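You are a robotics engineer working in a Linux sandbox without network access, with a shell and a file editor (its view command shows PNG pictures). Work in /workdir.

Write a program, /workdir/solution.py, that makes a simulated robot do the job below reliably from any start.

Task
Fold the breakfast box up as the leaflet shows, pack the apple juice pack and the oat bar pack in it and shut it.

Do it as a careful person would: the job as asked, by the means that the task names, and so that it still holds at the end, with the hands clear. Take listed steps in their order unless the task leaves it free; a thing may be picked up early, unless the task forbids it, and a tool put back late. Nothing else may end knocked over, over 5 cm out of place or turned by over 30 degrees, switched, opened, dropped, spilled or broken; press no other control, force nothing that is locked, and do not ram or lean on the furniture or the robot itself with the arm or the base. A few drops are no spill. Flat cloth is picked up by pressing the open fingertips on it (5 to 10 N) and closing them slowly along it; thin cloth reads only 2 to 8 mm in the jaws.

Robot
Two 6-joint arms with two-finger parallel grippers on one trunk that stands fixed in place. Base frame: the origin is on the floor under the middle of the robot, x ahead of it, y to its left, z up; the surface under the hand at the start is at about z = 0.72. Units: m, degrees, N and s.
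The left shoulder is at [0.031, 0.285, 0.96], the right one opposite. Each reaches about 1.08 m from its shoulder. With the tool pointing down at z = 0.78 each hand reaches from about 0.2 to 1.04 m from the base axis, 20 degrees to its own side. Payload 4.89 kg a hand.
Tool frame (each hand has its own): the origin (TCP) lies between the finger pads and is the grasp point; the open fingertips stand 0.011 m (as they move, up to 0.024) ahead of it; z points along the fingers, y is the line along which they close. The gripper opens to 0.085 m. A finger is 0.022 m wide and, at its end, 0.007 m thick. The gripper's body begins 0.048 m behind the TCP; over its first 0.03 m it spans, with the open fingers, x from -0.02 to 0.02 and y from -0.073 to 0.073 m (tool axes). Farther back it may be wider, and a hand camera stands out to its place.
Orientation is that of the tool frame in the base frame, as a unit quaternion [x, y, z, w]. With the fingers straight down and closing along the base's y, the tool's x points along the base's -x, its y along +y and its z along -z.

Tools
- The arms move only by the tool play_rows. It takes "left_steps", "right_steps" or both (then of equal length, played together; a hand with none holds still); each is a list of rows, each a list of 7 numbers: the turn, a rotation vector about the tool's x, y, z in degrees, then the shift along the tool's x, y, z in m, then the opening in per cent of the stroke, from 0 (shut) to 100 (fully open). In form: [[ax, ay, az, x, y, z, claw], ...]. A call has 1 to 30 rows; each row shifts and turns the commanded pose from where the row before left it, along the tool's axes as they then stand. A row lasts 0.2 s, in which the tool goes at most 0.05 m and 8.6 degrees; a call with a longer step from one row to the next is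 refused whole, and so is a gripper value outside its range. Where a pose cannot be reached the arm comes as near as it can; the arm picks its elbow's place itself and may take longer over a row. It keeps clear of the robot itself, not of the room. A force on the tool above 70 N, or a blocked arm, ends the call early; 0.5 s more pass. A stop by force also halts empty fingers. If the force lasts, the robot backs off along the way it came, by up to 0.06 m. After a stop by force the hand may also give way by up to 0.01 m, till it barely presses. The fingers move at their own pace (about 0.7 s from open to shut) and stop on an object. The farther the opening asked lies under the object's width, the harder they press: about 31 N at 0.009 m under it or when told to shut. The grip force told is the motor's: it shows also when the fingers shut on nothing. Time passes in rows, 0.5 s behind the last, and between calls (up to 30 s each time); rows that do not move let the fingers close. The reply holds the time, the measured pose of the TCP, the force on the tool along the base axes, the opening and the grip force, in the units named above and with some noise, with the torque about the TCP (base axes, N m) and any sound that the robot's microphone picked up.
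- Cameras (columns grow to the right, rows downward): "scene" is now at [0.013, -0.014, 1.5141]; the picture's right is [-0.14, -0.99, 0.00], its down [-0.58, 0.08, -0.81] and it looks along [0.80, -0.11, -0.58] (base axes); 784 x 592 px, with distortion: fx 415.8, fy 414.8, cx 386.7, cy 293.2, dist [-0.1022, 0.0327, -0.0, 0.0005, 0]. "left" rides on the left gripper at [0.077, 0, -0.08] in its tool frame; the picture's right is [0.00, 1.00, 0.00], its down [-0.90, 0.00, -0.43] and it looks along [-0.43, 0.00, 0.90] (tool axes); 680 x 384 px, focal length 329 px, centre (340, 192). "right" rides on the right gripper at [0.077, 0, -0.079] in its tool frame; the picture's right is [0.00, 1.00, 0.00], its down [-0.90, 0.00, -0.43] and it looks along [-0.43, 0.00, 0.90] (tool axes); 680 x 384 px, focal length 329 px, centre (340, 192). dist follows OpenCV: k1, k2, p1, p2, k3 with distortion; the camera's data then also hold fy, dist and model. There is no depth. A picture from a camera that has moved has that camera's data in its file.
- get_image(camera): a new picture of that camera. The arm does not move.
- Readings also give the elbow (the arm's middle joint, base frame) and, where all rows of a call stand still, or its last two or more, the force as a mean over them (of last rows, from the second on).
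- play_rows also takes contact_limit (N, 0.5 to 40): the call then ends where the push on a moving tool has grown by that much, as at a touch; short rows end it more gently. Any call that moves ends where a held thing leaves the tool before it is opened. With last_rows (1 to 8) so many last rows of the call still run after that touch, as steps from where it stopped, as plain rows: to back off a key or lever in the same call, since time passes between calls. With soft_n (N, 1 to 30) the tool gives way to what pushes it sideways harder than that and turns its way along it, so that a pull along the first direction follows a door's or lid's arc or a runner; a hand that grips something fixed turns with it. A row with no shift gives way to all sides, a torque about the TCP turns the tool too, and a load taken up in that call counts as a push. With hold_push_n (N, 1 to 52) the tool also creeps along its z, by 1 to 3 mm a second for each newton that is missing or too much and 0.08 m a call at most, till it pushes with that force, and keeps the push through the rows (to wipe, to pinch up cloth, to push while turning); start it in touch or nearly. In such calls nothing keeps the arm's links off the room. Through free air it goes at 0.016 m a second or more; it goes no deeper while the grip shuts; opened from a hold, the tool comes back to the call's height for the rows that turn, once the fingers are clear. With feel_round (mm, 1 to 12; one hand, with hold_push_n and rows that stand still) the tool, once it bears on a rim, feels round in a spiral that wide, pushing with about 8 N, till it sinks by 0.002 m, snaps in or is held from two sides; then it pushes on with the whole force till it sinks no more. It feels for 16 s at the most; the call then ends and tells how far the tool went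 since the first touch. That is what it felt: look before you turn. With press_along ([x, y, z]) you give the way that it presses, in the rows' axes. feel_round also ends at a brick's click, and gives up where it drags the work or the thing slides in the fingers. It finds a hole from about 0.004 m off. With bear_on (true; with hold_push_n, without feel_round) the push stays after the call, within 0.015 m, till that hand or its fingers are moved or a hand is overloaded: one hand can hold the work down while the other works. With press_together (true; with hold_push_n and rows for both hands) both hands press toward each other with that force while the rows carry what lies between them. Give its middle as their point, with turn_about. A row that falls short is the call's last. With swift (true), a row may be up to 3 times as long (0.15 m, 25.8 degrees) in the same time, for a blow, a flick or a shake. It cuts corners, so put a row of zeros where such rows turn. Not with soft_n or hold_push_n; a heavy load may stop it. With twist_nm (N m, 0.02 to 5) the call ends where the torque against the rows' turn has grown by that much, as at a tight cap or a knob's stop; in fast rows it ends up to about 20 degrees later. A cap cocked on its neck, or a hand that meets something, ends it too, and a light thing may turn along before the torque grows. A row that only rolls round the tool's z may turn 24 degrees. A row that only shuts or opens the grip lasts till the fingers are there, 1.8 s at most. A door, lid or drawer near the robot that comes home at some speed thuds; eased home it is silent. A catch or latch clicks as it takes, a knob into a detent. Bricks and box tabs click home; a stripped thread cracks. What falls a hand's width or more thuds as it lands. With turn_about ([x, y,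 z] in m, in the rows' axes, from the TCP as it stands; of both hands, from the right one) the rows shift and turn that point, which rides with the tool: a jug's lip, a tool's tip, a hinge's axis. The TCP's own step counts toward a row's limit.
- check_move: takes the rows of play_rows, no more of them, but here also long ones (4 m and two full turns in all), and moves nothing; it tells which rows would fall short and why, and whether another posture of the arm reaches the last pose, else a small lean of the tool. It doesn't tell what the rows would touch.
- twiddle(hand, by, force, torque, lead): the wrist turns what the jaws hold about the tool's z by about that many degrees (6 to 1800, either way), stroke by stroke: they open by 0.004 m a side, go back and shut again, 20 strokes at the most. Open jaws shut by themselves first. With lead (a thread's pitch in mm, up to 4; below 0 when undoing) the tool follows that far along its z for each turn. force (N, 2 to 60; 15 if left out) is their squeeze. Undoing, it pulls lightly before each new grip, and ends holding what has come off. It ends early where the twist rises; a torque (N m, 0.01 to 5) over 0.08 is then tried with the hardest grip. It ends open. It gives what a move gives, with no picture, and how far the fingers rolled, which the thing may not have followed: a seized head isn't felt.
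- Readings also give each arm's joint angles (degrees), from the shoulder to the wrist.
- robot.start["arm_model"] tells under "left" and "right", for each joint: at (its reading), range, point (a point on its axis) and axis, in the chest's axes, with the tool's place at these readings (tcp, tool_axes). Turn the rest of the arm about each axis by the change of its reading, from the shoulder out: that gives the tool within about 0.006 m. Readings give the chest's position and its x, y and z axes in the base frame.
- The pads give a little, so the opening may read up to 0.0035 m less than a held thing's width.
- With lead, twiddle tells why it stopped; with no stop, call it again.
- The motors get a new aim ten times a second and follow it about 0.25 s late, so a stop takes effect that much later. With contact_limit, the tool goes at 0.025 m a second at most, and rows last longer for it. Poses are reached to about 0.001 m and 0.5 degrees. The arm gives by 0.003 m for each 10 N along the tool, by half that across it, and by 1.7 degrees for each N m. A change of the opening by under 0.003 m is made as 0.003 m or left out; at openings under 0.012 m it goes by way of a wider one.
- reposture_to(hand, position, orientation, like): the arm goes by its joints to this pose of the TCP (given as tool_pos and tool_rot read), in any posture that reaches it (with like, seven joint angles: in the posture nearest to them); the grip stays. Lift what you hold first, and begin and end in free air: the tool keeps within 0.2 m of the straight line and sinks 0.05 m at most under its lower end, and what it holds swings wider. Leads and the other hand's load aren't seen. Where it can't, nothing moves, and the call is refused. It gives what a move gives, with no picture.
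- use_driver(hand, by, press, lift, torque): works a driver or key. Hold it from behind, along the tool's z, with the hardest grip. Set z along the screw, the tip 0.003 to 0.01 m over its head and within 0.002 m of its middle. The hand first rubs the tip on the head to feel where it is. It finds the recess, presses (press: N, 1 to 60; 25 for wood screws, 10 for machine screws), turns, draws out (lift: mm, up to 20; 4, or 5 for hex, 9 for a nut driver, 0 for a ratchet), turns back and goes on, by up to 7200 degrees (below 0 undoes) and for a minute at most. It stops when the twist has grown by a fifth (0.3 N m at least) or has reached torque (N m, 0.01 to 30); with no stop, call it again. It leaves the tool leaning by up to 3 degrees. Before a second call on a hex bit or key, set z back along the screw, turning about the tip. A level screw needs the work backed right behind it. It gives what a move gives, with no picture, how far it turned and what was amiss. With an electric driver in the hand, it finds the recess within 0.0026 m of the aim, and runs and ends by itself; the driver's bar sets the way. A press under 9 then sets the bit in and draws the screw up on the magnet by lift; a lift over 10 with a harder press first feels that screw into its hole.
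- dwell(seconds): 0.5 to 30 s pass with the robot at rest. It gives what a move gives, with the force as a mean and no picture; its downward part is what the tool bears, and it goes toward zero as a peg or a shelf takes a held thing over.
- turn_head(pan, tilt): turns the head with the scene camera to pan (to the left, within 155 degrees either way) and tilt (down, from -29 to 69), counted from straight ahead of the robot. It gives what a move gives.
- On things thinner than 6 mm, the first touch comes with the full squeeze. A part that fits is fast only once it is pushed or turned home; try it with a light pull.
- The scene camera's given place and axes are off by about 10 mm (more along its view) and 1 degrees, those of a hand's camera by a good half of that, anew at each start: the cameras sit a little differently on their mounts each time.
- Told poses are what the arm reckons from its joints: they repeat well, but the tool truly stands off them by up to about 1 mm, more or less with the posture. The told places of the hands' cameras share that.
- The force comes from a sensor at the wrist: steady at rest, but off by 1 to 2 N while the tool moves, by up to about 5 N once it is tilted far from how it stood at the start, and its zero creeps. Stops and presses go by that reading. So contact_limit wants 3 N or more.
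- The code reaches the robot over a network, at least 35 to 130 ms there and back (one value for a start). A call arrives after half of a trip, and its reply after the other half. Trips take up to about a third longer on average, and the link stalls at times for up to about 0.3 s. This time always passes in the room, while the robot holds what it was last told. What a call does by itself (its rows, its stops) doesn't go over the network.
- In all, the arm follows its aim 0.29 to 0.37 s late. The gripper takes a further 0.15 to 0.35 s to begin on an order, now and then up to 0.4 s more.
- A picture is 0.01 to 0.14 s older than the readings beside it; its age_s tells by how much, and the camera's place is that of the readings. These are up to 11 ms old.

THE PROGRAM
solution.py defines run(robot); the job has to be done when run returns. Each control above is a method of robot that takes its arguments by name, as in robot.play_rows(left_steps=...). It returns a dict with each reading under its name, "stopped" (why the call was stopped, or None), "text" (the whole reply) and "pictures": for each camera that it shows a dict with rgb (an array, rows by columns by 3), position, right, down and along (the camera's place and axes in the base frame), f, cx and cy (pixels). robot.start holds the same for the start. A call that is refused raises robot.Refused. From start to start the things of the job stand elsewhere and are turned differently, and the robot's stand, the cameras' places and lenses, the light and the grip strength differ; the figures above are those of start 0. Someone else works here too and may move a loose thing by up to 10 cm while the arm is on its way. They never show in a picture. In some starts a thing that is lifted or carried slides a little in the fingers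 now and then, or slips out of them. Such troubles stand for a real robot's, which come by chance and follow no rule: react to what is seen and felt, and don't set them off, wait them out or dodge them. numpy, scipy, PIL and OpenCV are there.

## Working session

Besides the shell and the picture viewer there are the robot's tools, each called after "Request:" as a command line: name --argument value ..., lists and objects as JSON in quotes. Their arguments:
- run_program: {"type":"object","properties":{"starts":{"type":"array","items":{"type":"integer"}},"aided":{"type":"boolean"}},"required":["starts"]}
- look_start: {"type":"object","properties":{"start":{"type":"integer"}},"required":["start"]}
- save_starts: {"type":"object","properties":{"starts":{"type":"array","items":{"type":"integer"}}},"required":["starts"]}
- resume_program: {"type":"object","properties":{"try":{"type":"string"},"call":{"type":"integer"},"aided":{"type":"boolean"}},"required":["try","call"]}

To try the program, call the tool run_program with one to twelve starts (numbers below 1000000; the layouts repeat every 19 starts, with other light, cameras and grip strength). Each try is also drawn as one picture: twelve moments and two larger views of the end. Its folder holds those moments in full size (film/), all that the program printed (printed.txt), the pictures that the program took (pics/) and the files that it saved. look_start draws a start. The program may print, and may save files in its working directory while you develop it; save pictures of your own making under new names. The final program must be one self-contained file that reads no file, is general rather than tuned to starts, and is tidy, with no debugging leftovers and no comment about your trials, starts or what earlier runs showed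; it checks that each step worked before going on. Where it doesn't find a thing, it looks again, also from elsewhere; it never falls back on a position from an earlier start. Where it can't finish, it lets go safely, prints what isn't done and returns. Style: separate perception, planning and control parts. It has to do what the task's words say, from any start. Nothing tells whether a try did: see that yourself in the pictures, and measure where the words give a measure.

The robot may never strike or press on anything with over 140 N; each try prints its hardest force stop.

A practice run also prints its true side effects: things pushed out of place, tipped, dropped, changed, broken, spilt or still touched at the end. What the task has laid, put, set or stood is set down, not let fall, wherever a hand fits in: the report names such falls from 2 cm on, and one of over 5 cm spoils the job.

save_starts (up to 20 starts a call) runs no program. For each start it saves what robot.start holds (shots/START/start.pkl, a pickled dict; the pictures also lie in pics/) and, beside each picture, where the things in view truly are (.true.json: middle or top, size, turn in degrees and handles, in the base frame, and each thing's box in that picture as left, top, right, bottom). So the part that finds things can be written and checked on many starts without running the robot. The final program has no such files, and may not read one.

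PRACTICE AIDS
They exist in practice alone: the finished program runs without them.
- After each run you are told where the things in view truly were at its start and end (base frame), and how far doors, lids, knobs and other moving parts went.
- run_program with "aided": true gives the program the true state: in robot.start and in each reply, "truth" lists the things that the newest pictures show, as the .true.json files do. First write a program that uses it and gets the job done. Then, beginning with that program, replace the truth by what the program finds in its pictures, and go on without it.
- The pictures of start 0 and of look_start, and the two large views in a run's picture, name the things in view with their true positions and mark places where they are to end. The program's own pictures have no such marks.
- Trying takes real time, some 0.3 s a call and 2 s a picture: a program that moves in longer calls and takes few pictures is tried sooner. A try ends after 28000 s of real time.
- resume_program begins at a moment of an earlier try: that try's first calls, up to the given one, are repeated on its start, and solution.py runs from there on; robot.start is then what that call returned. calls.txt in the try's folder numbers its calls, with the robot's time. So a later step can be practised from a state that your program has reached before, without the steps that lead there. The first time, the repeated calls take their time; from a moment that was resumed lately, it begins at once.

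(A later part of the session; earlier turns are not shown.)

```bash
cd /workdir && ls && wc -l src/* dev/*.py && cat src/1_geometry.py
```

```text
__pycache__
build
dev
pics
runs
shots
solution.py
src
start0
tmp
   191 src/1_geometry.py
   294 src/2_perception.py
   526 src/3_planning.py
   103 src/4_control.py
   459 src/5_job.py
    33 dev/cmp.py
    59 dev/dry.py
    22 dev/env.py
    32 dev/ev_box.py
    12 dev/ev_cal.py
   143 dev/lib.py
    13 dev/logging_tail.py
    23 dev/looks.py
   133 dev/model.py
    20 dev/mont.py
    56 dev/oracle.py
   427 dev/ph.py
    19 dev/replay.py
    13 dev/t1.py
     8 dev/t2.py
    17 dev/t3.py
     8 dev/t4.py
    12 dev/t5.py
    16 dev/t6.py
    31 dev/x1.py
    34 dev/x2.py
  2704 total
"""Folds the breakfast box, packs the oat bar and the apple juice, and shuts the lid.

The flat blank is drawn to the table's edge, where a finger can get under its panels.  One hand
then holds it down while the other folds; each crease is bent well past a right angle, because
the card springs back.  Lengths are in metres and angles in degrees.

Parts: geometry, perception, planning, control, and the job itself.
"""
import re
from collections import namedtuple
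from contextlib import suppress

import cv2
import numpy as np
from scipy.spatial import cKDTree
from scipy.spatial.transform import Rotation


class Trouble(Exception):
    """A step could not be done."""


# ======================================================================================
# Geometry
# ======================================================================================

TABLE_Z = 0.72
CARD = 0.003                    # thickness of the card
SET_SHARE = 0.587               # share of a held fold that a crease keeps
HANDS = ('left', 'right')
SIDE = {'left': -1, 'right': 1}
HAND = {-1: 'left', 1: 'right'}
END = {-1: 'front', 1: 'back'}

STROKE = 0.085
PAD_HALF_WIDTH = 0.011
PAD_THICKNESS = 0.0065

Pose = namedtuple('Pose', 'position rotation opening')
Panel = namedtuple('Panel', 'parent pivot axis outline')
Pack = namedtuple('Pack', 'name length width height')

BAR = Pack('oat bar pack', 0.104, 0.038, 0.018)
JUICE = Pack('apple juice pack', 0.088, 0.047, 0.032)


def vec(*values):
    return np.array(values, float)


def unit(angle):
    return vec(np.cos(np.radians(angle)), np.sin(np.radians(angle)))


def heading(direction):
    return float(np.degrees(np.arctan2(direction[1], direction[0])))


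def wrap(angle, period=360):
    return (angle + period / 2) % period - period / 2


def turn(axis, angle):
    return cv2.Rodrigues(vec(*axis) * np.radians(angle))[0]


def rx(angle):
    return turn((1, 0, 0), angle)


def ry(angle):
    return turn((0, 1, 0), angle)


def rz(angle):
    return turn((0, 0, 1), angle)


class Frame:
    """An upright frame on the table top.

    For the box, X runs to its right, Y to its lid, and the origin is the middle of its floor.
    For a pack, X runs along its length.  For the table's edge, X runs along it and Y inward.
    """

    def __init__(self, x, y, yaw):
        self.x, self.y, self.yaw = float(x), float(y), float(yaw)
        self.origin = vec(x, y, TABLE_Z)
        self.rotation = rz(yaw)

    def to_base(self, points):
        return np.asarray(points, float) @ self.rotation.T + self.origin

    def to_local(self, points):
        return (np.asarray(points, float) - self.origin) @ self.rotation

    def place(self, pose):
        return Pose(self.to_base(pose.position), self.rotation @ pose.rotation, pose.opening)

    def take_in(self, pose):
        return Pose(self.to_local(pose.position), self.rotation.T @ pose.rotation, pose.opening)

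    def moved(self, x, y):
        return Frame(*self.to_base((x, y, 0))[:2], self.yaw)

    def offset_to(self, other):
        """Distance and turn from this frame to another."""
        return np.hypot(other.x - self.x, other.y - self.y), wrap(other.yaw - self.yaw)

    def towards(self, other, share):
        return Frame(self.x + (other.x - self.x) * share, self.y + (other.y - self.y) * share,
                     self.yaw + wrap(other.yaw - self.yaw) * share)


def build_net():
    """The panels of the flat blank, in the box's frame."""
    def oblong(x0, x1, y0, y1):
        return [(x0, y0), (x1, y0), (x1, y1), (x0, y1)]

    def panel(parent, pivot, axis, outline, flip=(1, 1)):
        outline = np.array(outline, float) * flip / 1000
        return Panel(parent, vec(*pivot, 0) / 1000, vec(*axis, 0),
                     outline if flip[0] * flip[1] > 0 else outline[::-1])

    ear = [(90, 62), (140, 62), (144, 65.5), (144, 109.5), (119, 123.3), (90, 125.3)]
    wing = [(82, 130), (92, 131.5), (102, 135), (112, 142), (122, 152), (133, 167), (142.5, 181),
            (142.5, 214), (82, 235)]
    flap = [(-78, 242.5), (78, 242.5), (78, 290), (66, 304), (-66, 304), (-78, 290)]
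    inner = [(169.1, -56.5), (235, -53), (235, 53), (169.1, 56.5)]
    net = {'floor': panel(None, (0, 0), (0, 0), oblong(-93.2, 93.2, -59, 59)),
           'front wall': panel('floor', (0, -59), (-1, 0), oblong(-90, 90, -127.3, -59)),
           'back wall': panel('floor', (0, 59), (1, 0), oblong(-90, 90, 59, 128)),
           'lid': panel('back wall', (0, 128), (1, 0), oblong(-82, 82, 128, 242.5)),
           'flap': panel('lid', (0, 242.5), (1, 0), flap)}
    for side, name in HAND.items():
        def add(part, parent, hinge_x, outline, end=1):
            net[f'{name} {part}'] = panel(parent, (side * hinge_x, 0), (0, -side), outline, (side, end))

        add('front ear', 'front wall', 89.9, ear, -1)
        add('back ear', 'back wall', 89.9, ear)
        add('outer wall', 'floor', 93.2, oblong(93.2, 162.3, -60.2, 60.2))
        add('wall top', f'{name} outer wall', 162.3, oblong(162.3, 169.1, -57, 57))
        add('inner wall', f'{name} wall top', 169.1, inner)
        add('wing', 'lid', 82, wing)
    return net


NET = build_net()


def panel_frames(angles):
    """For each panel the rotation and shift that take its flat mid-plane to its folded place."""
    frames = {'floor': (np.eye(3), vec(0, 0, CARD / 2))}
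    for name, panel in NET.items():
        if panel.parent:
            rotation, shift = frames[panel.parent]
            fold = turn(panel.axis, angles.get(name, 0))
            frames[name] = (rotation @ fold, shift + rotation @ (panel.pivot - fold @ panel.pivot))
    return frames


def carried_by(crease):
    """The panels that move when a crease is folded."""
    return [crease] + [name for child, panel in NET.items() if panel.parent == crease
                       for name in carried_by(child)]


class Box:
    """What is known of the box: where it stands, how far each crease is folded, and which can swing."""

    def __init__(self, frame, angles=None, loose=()):
        self.frame = frame
        self.angles = {**dict.fromkeys(NET, 0.0), **(angles or {})}
        self.loose = tuple(name for name in NET if name in loose)

    def at(self, frame):
        return Box(frame, self.angles, self.loose)

    def folded(self, angles):
        return Box(self.frame, {**self.angles, **angles}, (*self.loose, *angles))

    def locked(self, creases):
        return Box(self.frame, {**self.angles, **dict.fromkeys(creases, 90.0)}, set(self.loose) - set(creases))

    def panels(self):
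        """For each panel the rotation and shift that take its flat mid-plane to the base frame."""
        return {name: (self.frame.rotation @ rotation, self.frame.to_base(shift))
                for name, (rotation, shift) in panel_frames(self.angles).items()}

    def faces(self):
        return [NET[name].outline @ rotation.T[:2] + shift for name, (rotation, shift) in self.panels().items()]
```

```bash
cd /workdir && cat src/2_perception.py
```

```text
# ======================================================================================
# Perception
# ======================================================================================

CAMERAS = ('scene', 'left', 'right')
MOUNT_ERROR = np.repeat([0.012, 0.02, 0.007, 0.012, 0.007, 0.012], 3)   # m and rad, camera by camera
NEAR = 0.01
PLAN_CORNER = vec(0.2, -0.7)        # the table as seen from above: rows along x, columns along y
PLAN_PITCH = 0.004
PLAN_POINTS = np.dstack([*np.mgrid[:300, :350] * PLAN_PITCH + PLAN_CORNER[:, None, None],
                         np.full((300, 350), TABLE_Z)])

Palette = namedtuple('Palette', 'gains card_warmth')


def warmth(rgb):
    """How much redder than blue a colour is, whatever its brightness."""
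    return (rgb[..., 0] - rgb[..., 2]) / (rgb[..., 0] + 10)


class View:
    """A picture without distortion, white-balanced on the grey table."""

    def __init__(self, picture, palette=None):
        self.focal = vec(picture['f'], picture.get('fy', picture['f']))
        self.centre = vec(picture['cx'], picture['cy'])
        self.told_position = vec(*picture['position'])
        self.told_axes = np.array([picture['right'], picture['down'], picture['along']], float)
        self.mount(np.zeros(6))
        rgb = np.asarray(picture['rgb'], np.float32)
        if picture.get('dist') is not None:
            matrix = np.vstack([np.column_stack([np.diag(self.focal), self.centre]), (0, 0, 1)])
            rgb = cv2.undistort(rgb, matrix, vec(*picture['dist']))
        rgb = cv2.GaussianBlur(rgb, (0, 0), 0.7)
        self.palette = palette or self._learn_palette(rgb)
        self.rgb = rgb * self.palette.gains
        self.hue, self.saturation, self.value = cv2.split(cv2.cvtColor(self.rgb, cv2.COLOR_RGB2HSV))
        self.tint = self.rgb[..., 0] - self.rgb[..., 2]
        self.card = (warmth(self.rgb) > 0.68 * self.palette.card_warmth) & (self.hue > 18) & (self.hue < 55)
        arm_like = (self.value < 75) | ((self.hue > 180) & (self.hue < 230) & (self.saturation > 0.25))
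        self.evidence = np.where(self.card, 1, np.where(arm_like, -0.2, -1)).astype(np.float32)

    def _learn_palette(self, rgb):
        colours = self.sample(rgb, self.project(PLAN_POINTS[90:180, 75:275])).reshape(-1, 3)
        colours = colours[colours.min(axis=1) > 45]
        table = np.median(colours[warmth(colours) < np.percentile(warmth(colours), 15) + 0.08], axis=0)
        gains = (table.mean() / table).astype(np.float32)
        warm = warmth(colours * gains)
        return Palette(gains, np.median(warm[warm > 0.24]) if (warm > 0.24).mean() > 0.05 else 0.38)

    def mount(self, error):
        """Takes out a shift and a turn of the camera on its mount, both in its own axes."""
        self.position = self.told_position + error[:3] @ self.told_axes
        self.axes = Rotation.from_rotvec(error[3:]).as_matrix().T @ self.told_axes

    def to_camera(self, points):
        return (points - self.position) @ self.axes.T

    def project(self, points):
        """Pixels of points; those behind the camera fall outside the picture."""
        seen = self.to_camera(points)
        ahead = seen[..., 2:] > NEAR
        return np.where(ahead, seen[..., :2] / np.where(ahead, seen[..., 2:], 1) * self.focal + self.centre, -1e4)

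    def on_level(self, pixels, height):
        """The points at a height over the table that pixels show."""
        rays = np.column_stack([(pixels - self.centre) / self.focal, np.ones(len(pixels))]) @ self.axes
        return self.position + rays * (TABLE_Z + height - self.position[2]) / np.minimum(rays[:, 2:], -0.01)

    def shows(self, pixels, margin=0):
        return np.all((pixels >= margin) & (pixels < vec(*self.card.shape[::-1]) - 1 - margin), axis=-1)

    @staticmethod
    def sample(image, pixels):
        """The image at a table of pixels, and zero outside it."""
        return cv2.remap(np.asarray(image, np.float32), np.clip(pixels, -9, 9999).astype(np.float32), None,
                         cv2.INTER_LINEAR)

    def silhouette(self, faces):
        """The pixels that convex faces cover."""
        mask = np.zeros(self.card.shape, np.uint8)
        for face in faces:
            corners = self._ahead(self.to_camera(face))
            if len(corners):
                pixels = corners[:, :2] / corners[:, 2:] * self.focal + self.centre
                cv2.fillPoly(mask, [np.round(pixels * 16).astype(np.int32)], 1, shift=4)
        return mask

    @staticmethod
    def _ahead(corners):
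        """The part of a face that lies ahead of the camera."""
        if corners[:, 2].min() > NEAR:
            return corners
        kept = []
        for one, other in zip(corners, np.roll(corners, -1, axis=0)):
            if one[2] > NEAR:
                kept.append(one)
            if (one[2] > NEAR) != (other[2] > NEAR):
                kept.append(one + (other - one) * (NEAR - one[2]) / (other[2] - one[2]))
        return np.array(kept)


# ---- The box: a coarse search by its area, then a fit of its outline

def sample_outlines(pitch=0.004):
    """Points along the edges of the flat panels, with the way along each edge and the panel's number."""
    points, ways, owners = [], [], []
    for number, panel in enumerate(NET.values()):
        for start, end in zip(panel.outline, np.roll(panel.outline, -1, axis=0)):
            length = np.linalg.norm(end - start)
            for share in (np.arange(round(length / pitch)) + 0.5) / max(1, round(length / pitch)):
                points.append((*(start + share * (end - start)), 0))
                ways.append((*(end - start) / length, 0))
                owners.append(number)
    return np.array(points), np.array(ways), np.array(owners)


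OUTLINE, OUTLINE_WAY, OUTLINE_OWNER = sample_outlines()
MOVES_WITH = {crease: np.isin(list(NET), carried_by(crease)) for crease in NET}


def agreement(box, views):
    """The area of card that the box would cover in the views, less the area of background (m^2)."""
    faces = box.faces()
    return sum(float((view.evidence * view.silhouette(faces)).sum())
               * (max(0.2, np.linalg.norm(box.frame.origin - view.position)) / view.focal[0]) ** 2
               for view in views)


def search_table(box, view, swings, distance):
    """The box at the place and turn, within the given bounds, that agree best with a view."""
    pixels = view.project(PLAN_POINTS)
    evidence = view.sample(view.evidence, pixels)
    found = []
    for swing in swings:
        turned = Frame(box.frame.x, box.frame.y, box.frame.yaw + swing)
        shape = view.sample(view.silhouette(box.at(turned).faces()), pixels)
        shape = 2 * shape - cv2.dilate(shape, np.ones((7, 7)))
        left, top, width, height = cv2.boundingRect((shape != 0).astype(np.uint8))
        scores = cv2.matchTemplate(evidence, shape[top:top + height, left:left + width], cv2.TM_CCORR)
        dx, dy = (np.indices(scores.shape) - vec(top, left)[:, None, None]) * PLAN_PITCH
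        best = np.argmax(np.where(np.hypot(dx, dy) <= distance, scores, -np.inf))
        found.append((scores.flat[best], turned.x + dx.flat[best], turned.y + dy.flat[best], turned.yaw))
    return box.at(Frame(*max(found)[1:]))


def search_crease(box, crease, views):
    """The box with a crease at the angle that agrees best with the views, or as it is if none shows."""
    def merit(angle):
        return agreement(box.folded({crease: angle}), views) - 4e-6 * abs(angle - box.angles[crease])

    return box.folded({crease: max((box.angles[crease], *range(-40, 111, 10)), key=merit)})


def card_edges(view, pixels, normals, reaches):
    """How far along each normal the card ends (pixels); NaN where it does not within reach."""
    steps = np.arange(-int(reaches.max()) - 4, int(reaches.max()) + 5)
    lines = pixels[:, None] + normals[:, None] * steps[:, None]
    along = (normals[:, ::-1] * (-1, 1))[:, None]
    tint, one_side, other_side = (view.sample(view.tint, lines + along * shift) for shift in (0, -1, 1))
    card = view.sample(view.card, lines) > 0.5
    fall = tint[:, 1:-3] - tint[:, 3:-1]
    before, here, after = fall[:, :-2], fall[:, 1:-1], fall[:, 2:]
    ends = (card[:, :-6] & ~card[:, 6:] & view.shows(lines[:, 3:-3], 4) & (here > 4)
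            & (here >= before) & (here > after) & (abs(one_side - other_side)[:, 3:-3] < 0.6 * here))
    offsets = steps[3:-3] + 0.5 * (after - before) / np.maximum(2 * here - before - after, 1e-6)
    offsets = np.where(ends & (abs(offsets) < reaches[:, None]), offsets, np.inf)
    nearest = offsets[np.arange(len(pixels)), abs(offsets).argmin(axis=1)]
    return np.where(np.isfinite(nearest), nearest, np.nan)


def outline_matches(box, view, reach):
    """Points of the box's silhouette, the ways out of it, how far the card ends from there, and their panels."""
    panels = list(box.panels().values())
    rotations = np.array([rotation for rotation, _ in panels])[OUTLINE_OWNER]
    points = np.einsum('nij,nj->ni', rotations, OUTLINE) + np.array([shift for _, shift in panels])[OUTLINE_OWNER]
    facing = np.sign(np.sum(rotations[..., 2] * (view.position - points), axis=1, keepdims=True))
    points += facing * rotations[..., 2] * CARD / 2
    outward = facing * np.cross(np.einsum('nij,nj->ni', rotations, OUTLINE_WAY), view.position - points)
    outward /= np.linalg.norm(outward, axis=1, keepdims=True)
    pixels = view.project(points)
    normals = (outward @ view.axes.T)[:, :2]
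    scale = view.focal[0] / np.maximum(view.to_camera(points)[:, 2], NEAR) / np.linalg.norm(normals, axis=1)
    normals /= np.linalg.norm(normals, axis=1, keepdims=True)
    beyond = pixels + normals * (2 + 0.002 * scale)[:, None]
    free = view.sample(view.silhouette(box.faces()), beyond[None])[0] == 0
    chosen = np.flatnonzero(free & view.shows(pixels, 2))
    gaps = np.full(len(points), np.nan)
    if len(chosen):
        gaps[chosen] = card_edges(view, pixels[chosen], normals[chosen],
                                  np.clip(reach * scale[chosen], 2, 80)) / scale[chosen]
    kept = np.isfinite(gaps)
    return points[kept], outward[kept], gaps[kept], scale[kept], OUTLINE_OWNER[kept]


def outline_equations(box, view, reach):
    """How the gaps between silhouette and card change with the box's place, its creases and the camera."""
    points, outward, gaps, scale, owners = outline_matches(box, view, reach)
    panels = box.panels()

    def by_turn(axis, pivot):
        return np.cross(points - pivot, outward) @ axis

    columns = [outward[:, 0], outward[:, 1], by_turn(vec(0, 0, 1), box.frame.origin)]
    for crease in box.loose:
        rotation, shift = panels[crease]
        columns.append(by_turn(rotation @ NET[crease].axis, rotation @ NET[crease].pivot + shift)
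                       * MOVES_WITH[crease][owners])
    by_camera = -np.hstack([outward @ view.axes.T, np.cross(points - view.position, outward) @ view.axes.T])
    noise = np.hypot(0.0005, 0.4 / scale)
    weights = (3 * noise) ** -2 / (1 + (gaps / np.maximum(noise, reach / 4)) ** 2)
    return np.column_stack(columns), by_camera, gaps, weights


REACHES = (0.024, 0.016, 0.01, 0.006, 0.004, 0.003, 0.003)     # how far an edge is sought, round by round
Mounts = namedtuple('Mounts', 'errors information')
Fit = namedtuple('Fit', 'box mounts support')


def fit_outline(start, views, mounts, reaches=REACHES):
    """Fits the box's place, its loose creases and the cameras' mounts to the card's edges."""
    count = 3 + len(start.loose)
    prior = np.zeros((count + len(MOUNT_ERROR),) * 2)
    prior[:count, :count] = np.diag(vec(0.02, 0.02, 0.1, *[0.1] * len(start.loose)) ** -2)
    prior[count:, count:] = mounts.information
    change = np.zeros(len(prior))
    box = start
    for reach in reaches:
        information, pull, support = prior.copy(), -prior @ change, 0
        for number, view in enumerate(views):
            part = slice(6 * number, 6 * number + 6)
            view.mount((mounts.errors + change[count:])[part])
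            by_box, by_camera, gaps, weights = outline_equations(box, view, reach)
            slopes = np.zeros((len(gaps), len(prior)))
            slopes[:, :count], slopes[:, count:][:, part] = by_box, by_camera
            information += slopes.T * weights @ slopes
            pull += slopes.T * weights @ gaps
            support += len(gaps)
        change += np.linalg.solve(information, pull)
        frame = Frame(*(vec(start.frame.x, start.frame.y, start.frame.yaw) + change[:3] * (1, 1, 180 / np.pi)))
        box = start.at(frame).folded({crease: start.angles[crease] + np.degrees(angle)
                                      for crease, angle in zip(start.loose, change[3:])})
    learnt = Mounts(mounts.errors + change[count:], np.linalg.inv(np.linalg.inv(information)[count:, count:]))
    return Fit(box, learnt, support)


class Eyes:
    """Takes the pictures and keeps what has been learnt about the cameras."""

    def __init__(self, robot):
        self.robot = robot
        self.mounts = Mounts(np.zeros(len(MOUNT_ERROR)), np.diag(MOUNT_ERROR ** -2))
        self.palettes = {}
        self.views = {}
        robot.turn_head(pan=0, tilt=55)

    def view(self, camera):
        view = View(self.robot.get_image(camera=camera)['pictures'][camera], self.palettes.get(camera))
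        view.mount(self.mounts.errors.reshape(-1, 6)[CAMERAS.index(camera)])
        self.palettes[camera], self.views[camera] = view.palette, view
        return view

    def find_blank(self):
        view = self.view('scene')
        box = search_table(Box(Frame(0.7, 0, 0)), view, range(-180, 180, 4), 0.45)
        return fit_outline(box, [view], self.mounts).box

    def calibrate(self, blank):
        """Learns from the flat blank how the cameras sit on their mounts."""
        fit = self._track(blank, [self.view(camera) for camera in CAMERAS], (0.04, 0.03, *REACHES))
        self.mounts = fit.mounts
        return fit.box

    def locate(self, expected, unsure=()):
        """The box as it is now; the unsure creases may stand anywhere."""
        views = [self.view(camera) for camera in CAMERAS]
        fit = self._track(expected, views)
        box = fit.box
        for crease in unsure:
            box = search_crease(box, crease, views)
        if box.angles != fit.box.angles:
            fit = fit_outline(box, views, self.mounts)
        self.fit = fit
        return fit.box

    def _track(self, expected, views, reaches=REACHES):
        fits = [fit_outline(expected, views, self.mounts, reaches)]
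        elsewhere = search_table(expected, views[0], range(-36, 37, 6), 0.14)
        distance, swing = fits[0].box.frame.offset_to(elsewhere.frame)
        if distance > 0.008 or abs(swing) > 5:
            fits.append(fit_outline(elsewhere, views, self.mounts, reaches))
        return max(fits, key=lambda fit: agreement(fit.box, views))
```

```bash
cd /workdir && cat src/3_planning.py
```

```text
# ======================================================================================
# Planning: poses and paths of the hands, in the box's frame unless said otherwise
# ======================================================================================

ACROSS = np.array([[0., -1, 0], [-1, 0, 0], [0, 0, -1]])    # fingers down, closing along X
WALL_Y = 0.059                                               # creases of the front and back wall
SIDE_CREASE = vec(0.0932, CARD / 2)                          # (X, z) of a side wall's crease
SIDE_FACE = 0.0945                                           # X of a standing side wall's outside
LID_HINGE = vec(0, WALL_Y, 0.0705)
LID_LENGTH = 0.1145
SHOULDER_AXIS = {'left': vec(0.06, 0.42), 'right': vec(0.06, -0.42)}
EASY_REACH = 0.885                                           # from that axis, with upright fingers
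WRIST_LENGTH = 0.3


def lengthwise(camera_side):
    """Fingers down and closing along Y, with the hand's camera on the given side."""
    return rz(90 * camera_side) @ ACROSS


def from_side(side, tilt):
    """Fingers down and closing along X, with the hand leaning out to the given side."""
    return ry(side * tilt) @ ACROSS


def tip_ahead(opening):
    return 0.0237 - 0.013 * (opening / STROKE) ** 2.5


def at_tip(point, rotation, opening=0.0, tool_point=None):
    """The pose that puts the middle between the fingertips, or a given tool point, at a point."""
    if tool_point is None:
        tool_point = (0, 0, tip_ahead(opening))
    return Pose(vec(*point) - rotation @ vec(*tool_point), rotation, opening)


def touching(point, push, rotation, opening=0.0, gap=0.0):
    """The pose whose foremost fingertip corner lies in the plane that is pushed at a point."""
    lead = (abs(push @ rotation[:, 0]) * PAD_HALF_WIDTH
            + abs(push @ rotation[:, 1]) * (opening / 2 + PAD_THICKNESS))
    return at_tip(vec(*point) - push * (lead + gap), rotation, opening)


def shifted(pose, shift, opening=None):
    return Pose(pose.position + shift, pose.rotation, pose.opening if opening is None else opening)


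def swung(pose, pivot, rotation):
    return Pose(pivot + rotation @ (pose.position - pivot), rotation @ pose.rotation, pose.opening)


def standby(side):
    """Beside the box and above it, with the camera on it."""
    return at_tip((side * 0.22, -0.01, 0.15), from_side(side, 30))


def parked(hand):
    """Clear of the table and of the scene camera's view of it (base frame)."""
    return Pose(vec(0.47, -SIDE[hand] * 0.38, 0.99), rz(-90) @ ACROSS, STROKE)


def way_to_park(hand, pose):
    """Straight up as far as the arm reaches, then over everything to the parking pose (base frame)."""
    outward = pose.position[:2] - SHOULDER_AXIS[hand]
    inward = outward * max(0, 1 - 0.85 / np.linalg.norm(outward))
    rise = max(0, parked(hand).position[2] - pose.position[2])
    return [shifted(pose, vec(0, 0, rise / 3)), shifted(pose, vec(*-inward, rise)), parked(hand)]


def survey_poses(hand, middle):
    """Views of the flat blank from which a hand's camera can be calibrated (base frame)."""
    side = SIDE[hand]
    here = Frame(min(middle[0], 0.78), np.clip(middle[1], -0.1, 0.1), -90)
    return [here.place(at_tip((side * 0.17, -0.12, 0.25), ACROSS, STROKE)),
            here.place(at_tip((side * 0.16, -0.06, 0.21), rz(side * 85) @ ACROSS, STROKE)),
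            here.place(at_tip((side * 0.19, -0.09, 0.17), from_side(side, 25), STROKE))]


# ---- Holding the box down

def on_floor(spot, rotation, opening=0.0, height=0.0):
    """The lowest fingertip corner at a height over the table."""
    return touching((*spot, height), vec(0, 0, -1), rotation, opening)


Hold = namedtuple('Hold', 'spot rotation opening')

ROCKING_HOLD = Hold((-0.03, -0.029), lengthwise(-1), 0.0425)
BACK_WALL_HOLD = Hold((0.01, -0.019), rx(24) @ ACROSS, 0.051)
FRONT_WALL_HOLD = Hold((-0.025, 0.03), rx(3) @ from_side(-1, 22), 0.0)


def middle_hold(side):
    return Hold((side * 0.02, 0), ACROSS, 0.051)


def side_wall_hold(side):
    """Holds the floor on one side while the side wall opposite is folded."""
    return Hold((side * 0.04, 0.003), ry(side * 10) @ lengthwise(side), 0.0213)


def on_rim(side, height):
    """Both fingertips on a side wall's outer top edge, clear of the lid's wing."""
    return at_tip((side * 0.099, -0.003, 0.0695 + height), ry(side * 28) @ lengthwise(side), 0.047)


# ---- Moving the box (base frame)

ROCKING_DEPTH = 0.037       # from the table's edge to the middle of the box, for the first two walls
FOLDING_DEPTH = 0.029       # the same for the side walls
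DRAG_SPOTS = [(-0.13, 0.02), (0.13, 0.02), (-0.11, 0.19), (0.11, 0.19), (0, 0.2), (0, -0.09),
              (-0.11, -0.09), (0.11, -0.09)]


def front_wall_place(edge):
    """Far enough out for a hand to get between the robot's chest and the overhanging front wall."""
    return edge.moved(0, max(ROCKING_DEPTH, 0.489 - edge.x))


def packing_place(edge):
    """Wholly on the table, and far enough out for the hands to work from the robot's side."""
    return edge.moved(0, max(0.085, 0.54 - edge.x))


def drag_stage(start, goal):
    """As much of the way as the two hands can take in one go."""
    swing = abs(start.offset_to(goal)[1])
    return start.towards(goal, min(1, 42 / max(swing, 1)))


def drag_holds(start, goal, edge):
    """A spot of the blank for each hand: far apart, in reach and over the table all the way."""
    ends = np.array([[frame.to_base((*spot, 0)) for spot in DRAG_SPOTS] for frame in (start, goal)])
    on_table = edge.to_local(ends)[..., 1].min(axis=0) > 0.02
    usable = {hand: np.flatnonzero(on_table & (np.linalg.norm(ends[..., :2] - axis, axis=2).max(axis=0) < 0.91))
              for hand, axis in SHOULDER_AXIS.items()}
    apart, left, right = max(((min(ends[:, i, 1] - ends[:, j, 1]), i, j)
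                              for i in usable['left'] for j in usable['right']), default=(0, 0, 0))
    if apart < 0.19:
        raise Trouble('the blank offers no place for both hands')
    rotation = rz(-90 - start.towards(goal, 0.5).yaw) @ ACROSS
    return {'left': Hold(DRAG_SPOTS[left], rotation, 0.0), 'right': Hold(DRAG_SPOTS[right], rotation, 0.0)}


def slide_frames(start, goal):
    """Frames that lead the fingers; they go a little far, since the card lags behind them."""
    distance, swing = start.offset_to(goal)
    count = int(max(distance / 0.01, abs(swing) / 3)) + 2
    return [start.towards(goal, 1.12 * share) for share in np.arange(1, count + 1) / count]


# ---- Room for the work (base frame)

def grid(xs, ys, pitch=0.01):
    """Points on the table that fill an oblong."""
    x, y = np.meshgrid(*(np.linspace(low, high, int((high - low) / pitch) + 2) for low, high in (xs, ys)))
    return np.column_stack([x.ravel(), y.ravel(), np.zeros(x.size)])


BLANK_AREA = np.vstack([grid((-0.235, 0.235), (-0.06, 0.06)), grid((-0.144, 0.144), (-0.127, 0.235)),
                        grid((-0.078, 0.078), (0.235, 0.304))])
HANDS_AREA = grid((-0.265, 0.265), (-0.03, 0.14))
LID_AREA = np.vstack([grid((-0.175, 0.175), (0, 0.15)), grid((-0.11, 0.11), (0.15, 0.19))])


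def footprint(pack, frame, margin=0.0):
    half = vec(pack.length, pack.width) / 2 + margin
    return frame.to_base(grid((-half[0], half[0]), (-half[1], half[1])))


def work_area(blank, edge):
    """Where the blank slides along, where the hands come low, and where the raised lid bars a hand."""
    station = edge.moved(0, ROCKING_DEPTH)
    swept = [blank.towards(station, share).to_base(BLANK_AREA) for share in np.linspace(0.1, 1, 12)]
    return cKDTree(np.vstack([*swept, edge.moved(0, FOLDING_DEPTH).to_base(HANDS_AREA),
                              packing_place(edge).to_base(LID_AREA)]))


def clearance(pack, frame, area):
    return area.query(footprint(pack, frame))[0].min()


def edge_stations(edge):
    """Places along the edge where both arms can work, the best first, with the room they need."""
    for shift in (0, 0.02, -0.02, 0.04, -0.04, 0.06, -0.06):
        station = edge.moved(shift, 0)
        yield station, station.to_base(grid((-0.29, 0.29), (0.02, 0.2)))


def spare_places(frame, edge):
    """Places to which a pack might be put aside, the nearest first."""
    side = np.sign(edge.to_local(frame.origin)[0])
    places = [Frame(x, y, frame.yaw) for x, y, _ in edge.to_base(grid((0.2, 0.4), (0.08, 0.4), 0.02) * (side, 1, 1))]
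    return sorted(places, key=lambda place: frame.offset_to(place)[0])


# ---- Front and back wall

def wall_point(end, angle, radius, off=CARD / 2):
    """(Y, z) of a point off the outside of the front (-1) or back (1) wall."""
    y, z = vec(WALL_Y, CARD / 2) + radius * unit(angle) - off * unit(angle + 90)
    return end * y, z


def wall_push(end, angle, radius, x, rotation):
    across, up = unit(angle + 90)
    return touching((x, *wall_point(end, angle, radius)), vec(0, end * across, up), rotation)


def wall_angle_at(end, pose):
    """How far the shut fingers of a pose hold the front or back wall folded."""
    corners = np.array([(x, y, tip_ahead(0)) for x in (-PAD_HALF_WIDTH, PAD_HALF_WIDTH)
                        for y in (-PAD_THICKNESS, PAD_THICKNESS)]) @ pose.rotation.T + pose.position
    out, up = end * corners[:, 1] - WALL_Y, corners[:, 2] - CARD / 2
    return np.degrees(np.arctan2(up, out) + np.arcsin(CARD / 2 / np.hypot(out, up))).max()


UNDER_LID = rz(8) @ from_side(1, 55)
BESIDE_FLAP = at_tip((0.12, 0.262, 0.055), from_side(1, 55))
UNDER_FLAP = at_tip((0.06, 0.246, 0.05), from_side(1, 55))
BEFORE_WALL = ry(10) @ rx(35) @ ACROSS


def behind_wall(side):
    return rx(-38) @ from_side(side, 25)


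def under_lid(angle):
    """Carries the lid, and with it the back wall, at an angle."""
    cos, sin = unit(angle)
    return at_tip((0.063, *wall_point(1, angle, 0.19, CARD / 2 + 0.011 * sin + 0.026 * cos)), UNDER_LID)


def back_wall_pose(angle):
    return wall_push(1, angle, 0.052, 0.02, behind_wall(1))


def back_wall_raising():
    """Lifts the lid upright, slides down behind it and pushes the back wall over."""
    return ([under_lid(angle) for angle in (50, 60, 70, 80)]
            + [wall_push(1, 88, 0.15, 0.07, UNDER_LID),
               wall_push(1, 90, 0.11, 0.07, rx(-22) @ UNDER_LID),
               wall_push(1, 92, 0.06, 0.07, rx(-40) @ from_side(1, 55)),
               wall_push(1, 100, 0.052, 0.05, behind_wall(1))]
            + [back_wall_pose(angle) for angle in (110, 120, 130, 138, 145, 150, 155)])


def back_wall_leaving():
    return ([back_wall_pose(angle) for angle in (160, 145, 130, 115, 100, 85, 75)]
            + [at_tip((0.06, 0.14, 0.06), behind_wall(1)), at_tip((0.17, 0.16, 0.08), behind_wall(1)),
               at_tip((0.22, 0.06, 0.15), from_side(1, 30)), standby(1)])


def front_wall_pose(angle):
    """Below 55 degrees the finger's side carries the wall's edge; above, its tip pushes."""
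    if angle < 55:
        edge = vec(0.03, *wall_point(-1, angle, 0.0683))
        return at_tip(edge + BEFORE_WALL @ vec(0.012, 0, 0.017), BEFORE_WALL)
    return wall_push(-1, angle, 0.051, 0.03, BEFORE_WALL)


def front_wall_raising():
    first = front_wall_pose(0)
    return ([at_tip((0.06, -0.15, 0.06), BEFORE_WALL),
             shifted(first, BEFORE_WALL @ vec(0.006, 0, -0.04)), shifted(first, BEFORE_WALL @ vec(0.006, 0, 0))]
            + [front_wall_pose(angle) for angle in range(0, 151, 10)])


def front_wall_leaving():
    return ([front_wall_pose(angle) for angle in (160, 145, 130, 115, 100, 85)]
            + [at_tip((0.04, -0.09, 0.1), BEFORE_WALL), at_tip((0.18, -0.05, 0.11), from_side(1, 30)),
               standby(1)])


def wall_righting(side, end, angle=91):
    """The way to the outside of the front or back wall, and the pose that holds it upright."""
    if end > 0:
        rotation = behind_wall(side)
        way = [at_tip((side * 0.2, 0.06, 0.06), from_side(side, 50)),
               at_tip((side * 0.19, 0.14, 0.05), rx(-19) @ from_side(side, 45)),
               at_tip((side * 0.12, 0.13, 0.05), rotation), at_tip((side * 0.06, 0.1, 0.052), rotation),
               wall_push(1, 78, 0.052, side * 0.06, rotation)]
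        return way, wall_push(1, angle, 0.052, side * 0.06, rotation)
    rotation = from_side(side, 42)
    way = [at_tip((side * x, y, z), rotation) for x, y, z in
           ((0.135, -0.06, 0.055), (0.125, -0.09, 0.055), (0.075, -0.09, 0.052), (0.075, -0.08, 0.052))]
    return way, wall_push(-1, angle, 0.051, side * 0.075, rotation)


# ---- Ears

def ear_pose(side, end, angle):
    rotation = from_side(side, np.interp(angle, [10, 60], [58, 50]) if end > 0 else 42)
    cos, sin = unit(angle)
    if angle < 0:
        return at_tip((side * 0.128, end * (0.0735 - 0.054 * sin), 0.026), rotation)
    hinge = vec(side * 0.0899, end * (WALL_Y + 0.001), np.interp(angle, [10, 60], [0.026, 0.022]))
    return touching(hinge + 0.04 * vec(side * cos, -end * sin, 0), vec(-side * sin, -end * cos, 0),
                    rotation, gap=CARD / 2)


def ear_folding(side, end):
    rotation = ear_pose(side, end, -55).rotation
    angles = (-55, -30, -15, 0, 10, 20, 35, 50, 65, 80, 95, 110, 122, 134, 153)
    return ([at_tip((side * 0.19, end * 0.04, 0.06), rotation),
             at_tip((side * 0.175, end * 0.118, 0.055), rotation)]
            + [ear_pose(side, end, angle) for angle in angles])


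def ear_leaving(side, end):
    return ([ear_pose(side, end, angle) for angle in (130, 110, 90, 70)]
            + [at_tip((side * 0.17, end * 0.03, 0.05), from_side(side, 50))])


# ---- Side walls

def under_side(side):
    return rz(-side * 4) @ from_side(side, 55)


def side_wall_dive(side):
    """Round the table's edge to below the overhanging corner of the side panel."""
    return [at_tip((side * x, -0.056, z), under_side(side))
            for x, z in ((0.27, 0.04), (0.262, 0.02), (0.256, -0.012), (0.222, -0.029))]


def two_tips(side, inner, outer, y=-0.005, lean=0):
    """One fingertip at each of two (X, z) points."""
    span = inner - outer
    x, z = (inner + outer) / 2
    rotation = ry(side * heading((-span[0], span[1]))) @ rx(lean) @ ACROSS
    return at_tip((side * x, y, z + PAD_HALF_WIDTH * unit(lean)[1]), rotation,
                  min(np.linalg.norm(span), STROKE))


def side_wall_lifting(side):
    """Lifts the side panel by its corner, then spreads the fingers along it."""
    def carrying(angle, radius, y, rotation):
        x, z = SIDE_CREASE + radius * unit(angle) - 0.007 * unit(angle + 90)
        return at_tip((side * x, y, z), rotation)

    return ([carrying(angle, 0.128, -0.054, under_side(side)) for angle in (-5, 5, 15, 25, 35, 45)]
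            + [carrying(55, 0.124, -0.005, from_side(side, 55))]
            + [side_wall_raised(side, 55 + k, 0.012 * k) for k in range(1, 7)])


def side_wall_raised(side, angle, spread=0.072):
    inner = SIDE_CREASE + 0.124 * unit(angle) - 0.004 * unit(angle + 90)
    return two_tips(side, inner, inner - spread * unit(122))


def side_wall_rolled(side, angle):
    """One finger backs the outer wall while the other rolls the inner wall over the ears."""
    crease = vec(SIDE_CREASE[0], 0.0706) + 0.0068 * unit(90 + min(0.8 * angle, 95))
    radius = np.interp(angle, [100, 150], [0.048, 0.056])
    inner = crease + radius * unit(90 + angle) - CARD / 2 * unit(180 + angle)
    y = np.interp(angle, [115, 150], [-0.003, 0.015])
    if angle < 45:
        return two_tips(side, inner, inner - 0.072 * unit(122), y)
    height = np.interp(angle, [45, 70, 90, 120, 145], [0.05, 0.045, 0.042, 0.034, 0.023])
    return two_tips(side, inner, vec(SIDE_FACE, inner[1] if angle > 145 else height), y,
                    np.interp(angle, [115, 150], [0, 24]))


def side_wall_rolling(side):
    return [side_wall_rolled(side, angle) for angle in
            (10, 20, 30, 45, 52, 60, 68, 76, 84, 92, 100, 108, 114, 120, 126, 132, 138, 144, 150, 155)]


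def astride_side_wall(side, width, height):
    return at_tip((side * (SIDE_FACE - width / 2), 0.015, height), rx(24) @ ACROSS, width)


def side_wall_closing(side):
    return [astride_side_wall(side, width, height) for width, height in
            ((0.029, 0.0225), (0.025, 0.023), (0.021, 0.0235), (0.017, 0.0245), (0.0135, 0.0255))]


def side_wall_pinch(side, height):
    return astride_side_wall(side, 0.0098, height)._replace(opening=0.008)


# ---- Packs

GRIP_DEPTH = {BAR: 0.012, JUICE: 0.013}
SQUEEZES = (0.001, 0.0015, 0.0022, 0.003, 0.0038)           # the cartons dent in a firm grip
PLACE_IN_BOX = {BAR: (0.002, 0), JUICE: (-0.015, -6)}       # Y of the pack and lean of the hand
BAR_HOME_Y = 0.032


class Grip:
    """How a hand takes a pack by its long sides."""

    def __init__(self, hand, pack, frame):
        side = SIDE[hand]
        self.hand, self.pack = hand, pack
        easiest = 180 + side * 45
        self.frame = Frame(frame.x, frame.y, easiest + wrap(frame.yaw - easiest, 180))
        outward = self.frame.origin[:2] - SHOULDER_AXIS[hand]
        distance = np.linalg.norm(outward)
        lean = turn((outward[1] / distance, -outward[0] / distance, 0),
                    np.degrees(max(0, distance - EASY_REACH) / WRIST_LENGTH))
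        self.rotation = self.frame.rotation.T @ lean @ self.frame.rotation @ lengthwise(1)
        self.shut = pack.width - SQUEEZES[0]
        self.middle = vec(0, 0, tip_ahead(self.shut) + pack.height / 2 - GRIP_DEPTH[pack])

    def pose(self, height, opening):
        """At a height over the place where the pack lies (base frame)."""
        return self.frame.place(at_tip((0, 0, self.pack.height / 2 + height), self.rotation, opening,
                                       self.middle))

    def carrying(self, point, yaw=0.0, lean=0.0):
        """The pose that holds the pack level, with the middle of its underside at a point."""
        pitch = heading((self.rotation[0, 0], -self.rotation[2, 0]))
        rotation = rz(yaw) @ rx(lean) @ ry(pitch) @ lengthwise(1)
        lift = self.pack.height / 2 + self.pack.width / 2 * abs(unit(lean)[1])
        return at_tip(vec(*point) + (0, 0, lift), rotation, self.shut, self.middle)


def way_into_box(grip, box):
    """From where the pack lay, round the raised lid, to over its place in the box."""
    side = SIDE[grip.hand]
    start = box.frame.to_local(grip.frame.origin)
    yaw = 90 - side * 90
    y, lean = PLACE_IN_BOX[grip.pack]
    way = []
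    if start[1] > -0.01:
        way += [grip.carrying((side * 0.26, start[1], 0.05), grip.frame.yaw - box.frame.yaw),
                grip.carrying((side * 0.25, -0.02, 0.09), yaw)]
    return way + [grip.carrying((side * 0.15, -0.02, 0.095), yaw), grip.carrying((0, -0.015, 0.095), yaw, lean)]


def bar_pusher(y, height):
    return at_tip((0, y, height), rx(8) @ ACROSS)


# ---- Lid

def on_lid(lid, pose):
    """Takes a pose from the frame of the upright lid, with its origin in the hinge, to the box's."""
    return Pose(LID_HINGE + rx(lid) @ pose.position, rx(lid) @ pose.rotation, pose.opening)


def lid_pinch(side, lid, opening, back=0.0):
    """On the lid's top corner, across the flap's crease."""
    rotation = ry(side * 42) @ lengthwise(side)
    return on_lid(lid, at_tip((side * 0.054, 0, 0.103), rotation, opening, (0, 0, tip_ahead(0) + back)))


def wing_pose(side, lid, angle):
    cos, sin = unit(angle)
    point = vec(side * 0.082, 0, 0.068) + 0.043 * vec(side * cos, -sin, 0)
    return on_lid(lid, touching(point, vec(-side * sin, -cos, 0), from_side(side, 62), gap=CARD / 2))


def beside_wing(side, lid, x, y, z):
    return on_lid(lid, at_tip((side * x, y, z), from_side(side, 62)))


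def wing_approach(side, lid):
    return [beside_wing(side, lid, 0.2, 0, 0.1), beside_wing(side, lid, 0.19, 0.035, 0.085)]


def wing_folding(side, lid):
    return ([beside_wing(side, lid, 0.125, 0.03, 0.068)]
            + [wing_pose(side, lid, angle) for angle in (*range(0, 136, 15), 146, 156)])


def wing_leaving(side, lid):
    return ([wing_pose(side, lid, angle) for angle in (140, 120, 100, 80, 60)]
            + [beside_wing(side, lid, 0.2, -0.04, 0.1)])


FLAP_FOLD = 92      # the flap stays short of a right angle, so that its spring keeps the lid shut


def flap_pinch(lid, flap, opening, back=0.0):
    flat = at_tip((0.033, 0, 0.032), ry(46) @ lengthwise(1), opening, (0, 0, tip_ahead(0) + back))
    return on_lid(lid, shifted(swung(flat, np.zeros(3), rx(flap)), vec(0, 0, LID_LENGTH)))


def lid_point(lid, from_ridge):
    """(Y, z) on the lid's outside, at a distance from the flap's crease."""
    return LID_HINGE[1:] + (LID_LENGTH - from_ridge) * unit(90 + lid) + CARD / 2 * unit(lid)


def flap_point(lid, flap, from_ridge):
    ridge = LID_HINGE[1:] + LID_LENGTH * unit(90 + lid)
    return ridge + from_ridge * unit(90 + lid + flap) + CARD / 2 * unit(lid + flap)


def over_ridge(back_tip, tilt, opening):
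    """The right hand astride the flap's crease, placed by the corner of its back fingertip."""
    return at_tip((0, *(back_tip - opening / 2 * unit(tilt))), rx(tilt) @ ry(40) @ lengthwise(1), opening,
                  (PAD_HALF_WIDTH, 0, tip_ahead(opening)))


def lid_approach(lid):
    ridge = lid_point(lid, 0.01)
    return [over_ridge(vec(0.1, 0.26), -10, STROKE), over_ridge(ridge + (0.015, 0.03), -46, STROKE),
            over_ridge(ridge + (0.012, -0.002), -46, STROKE)]


def lid_lowering(lid):
    """The back finger stays near the ridge until the flap has swung under the front finger."""
    angles = (*np.linspace(lid, 14, 5), 22, 30, 36)
    return ([over_ridge(lid_point(angle, np.interp(angle, [14, 36], [0.009, 0.036])), -46, STROKE)
             for angle in angles] + [over_ridge(lid_point(38, 0.036), -42, 0.078)])


def flap_tucking():
    """The fingers bend the flap past a right angle and lead its edge in behind the front wall."""
    def astride(lid, flap):
        back_tip = lid_point(lid, 0.036)
        span = back_tip - flap_point(lid, flap, np.interp(flap, [75, 103], [0.036, 0.034]))
        return over_ridge(back_tip, heading(span), round(np.linalg.norm(span), 4))

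    return [astride(lid, flap) for lid, flap in
            ((40, 60), (41, 75), (42, 90), (44, 103), (47, 114), (52, 115), (57, 115), (62, 114), (66, 110))]


def lid_pressing():
    return [over_ridge(lid_point(angle, 0.036), tilt, opening) for angle, tilt, opening in
            ((68, 4, 0.062), (72, -4, 0.066), (78, -12, 0.066), (85, -12, 0.066), (91.5, -10, 0.066))]
```

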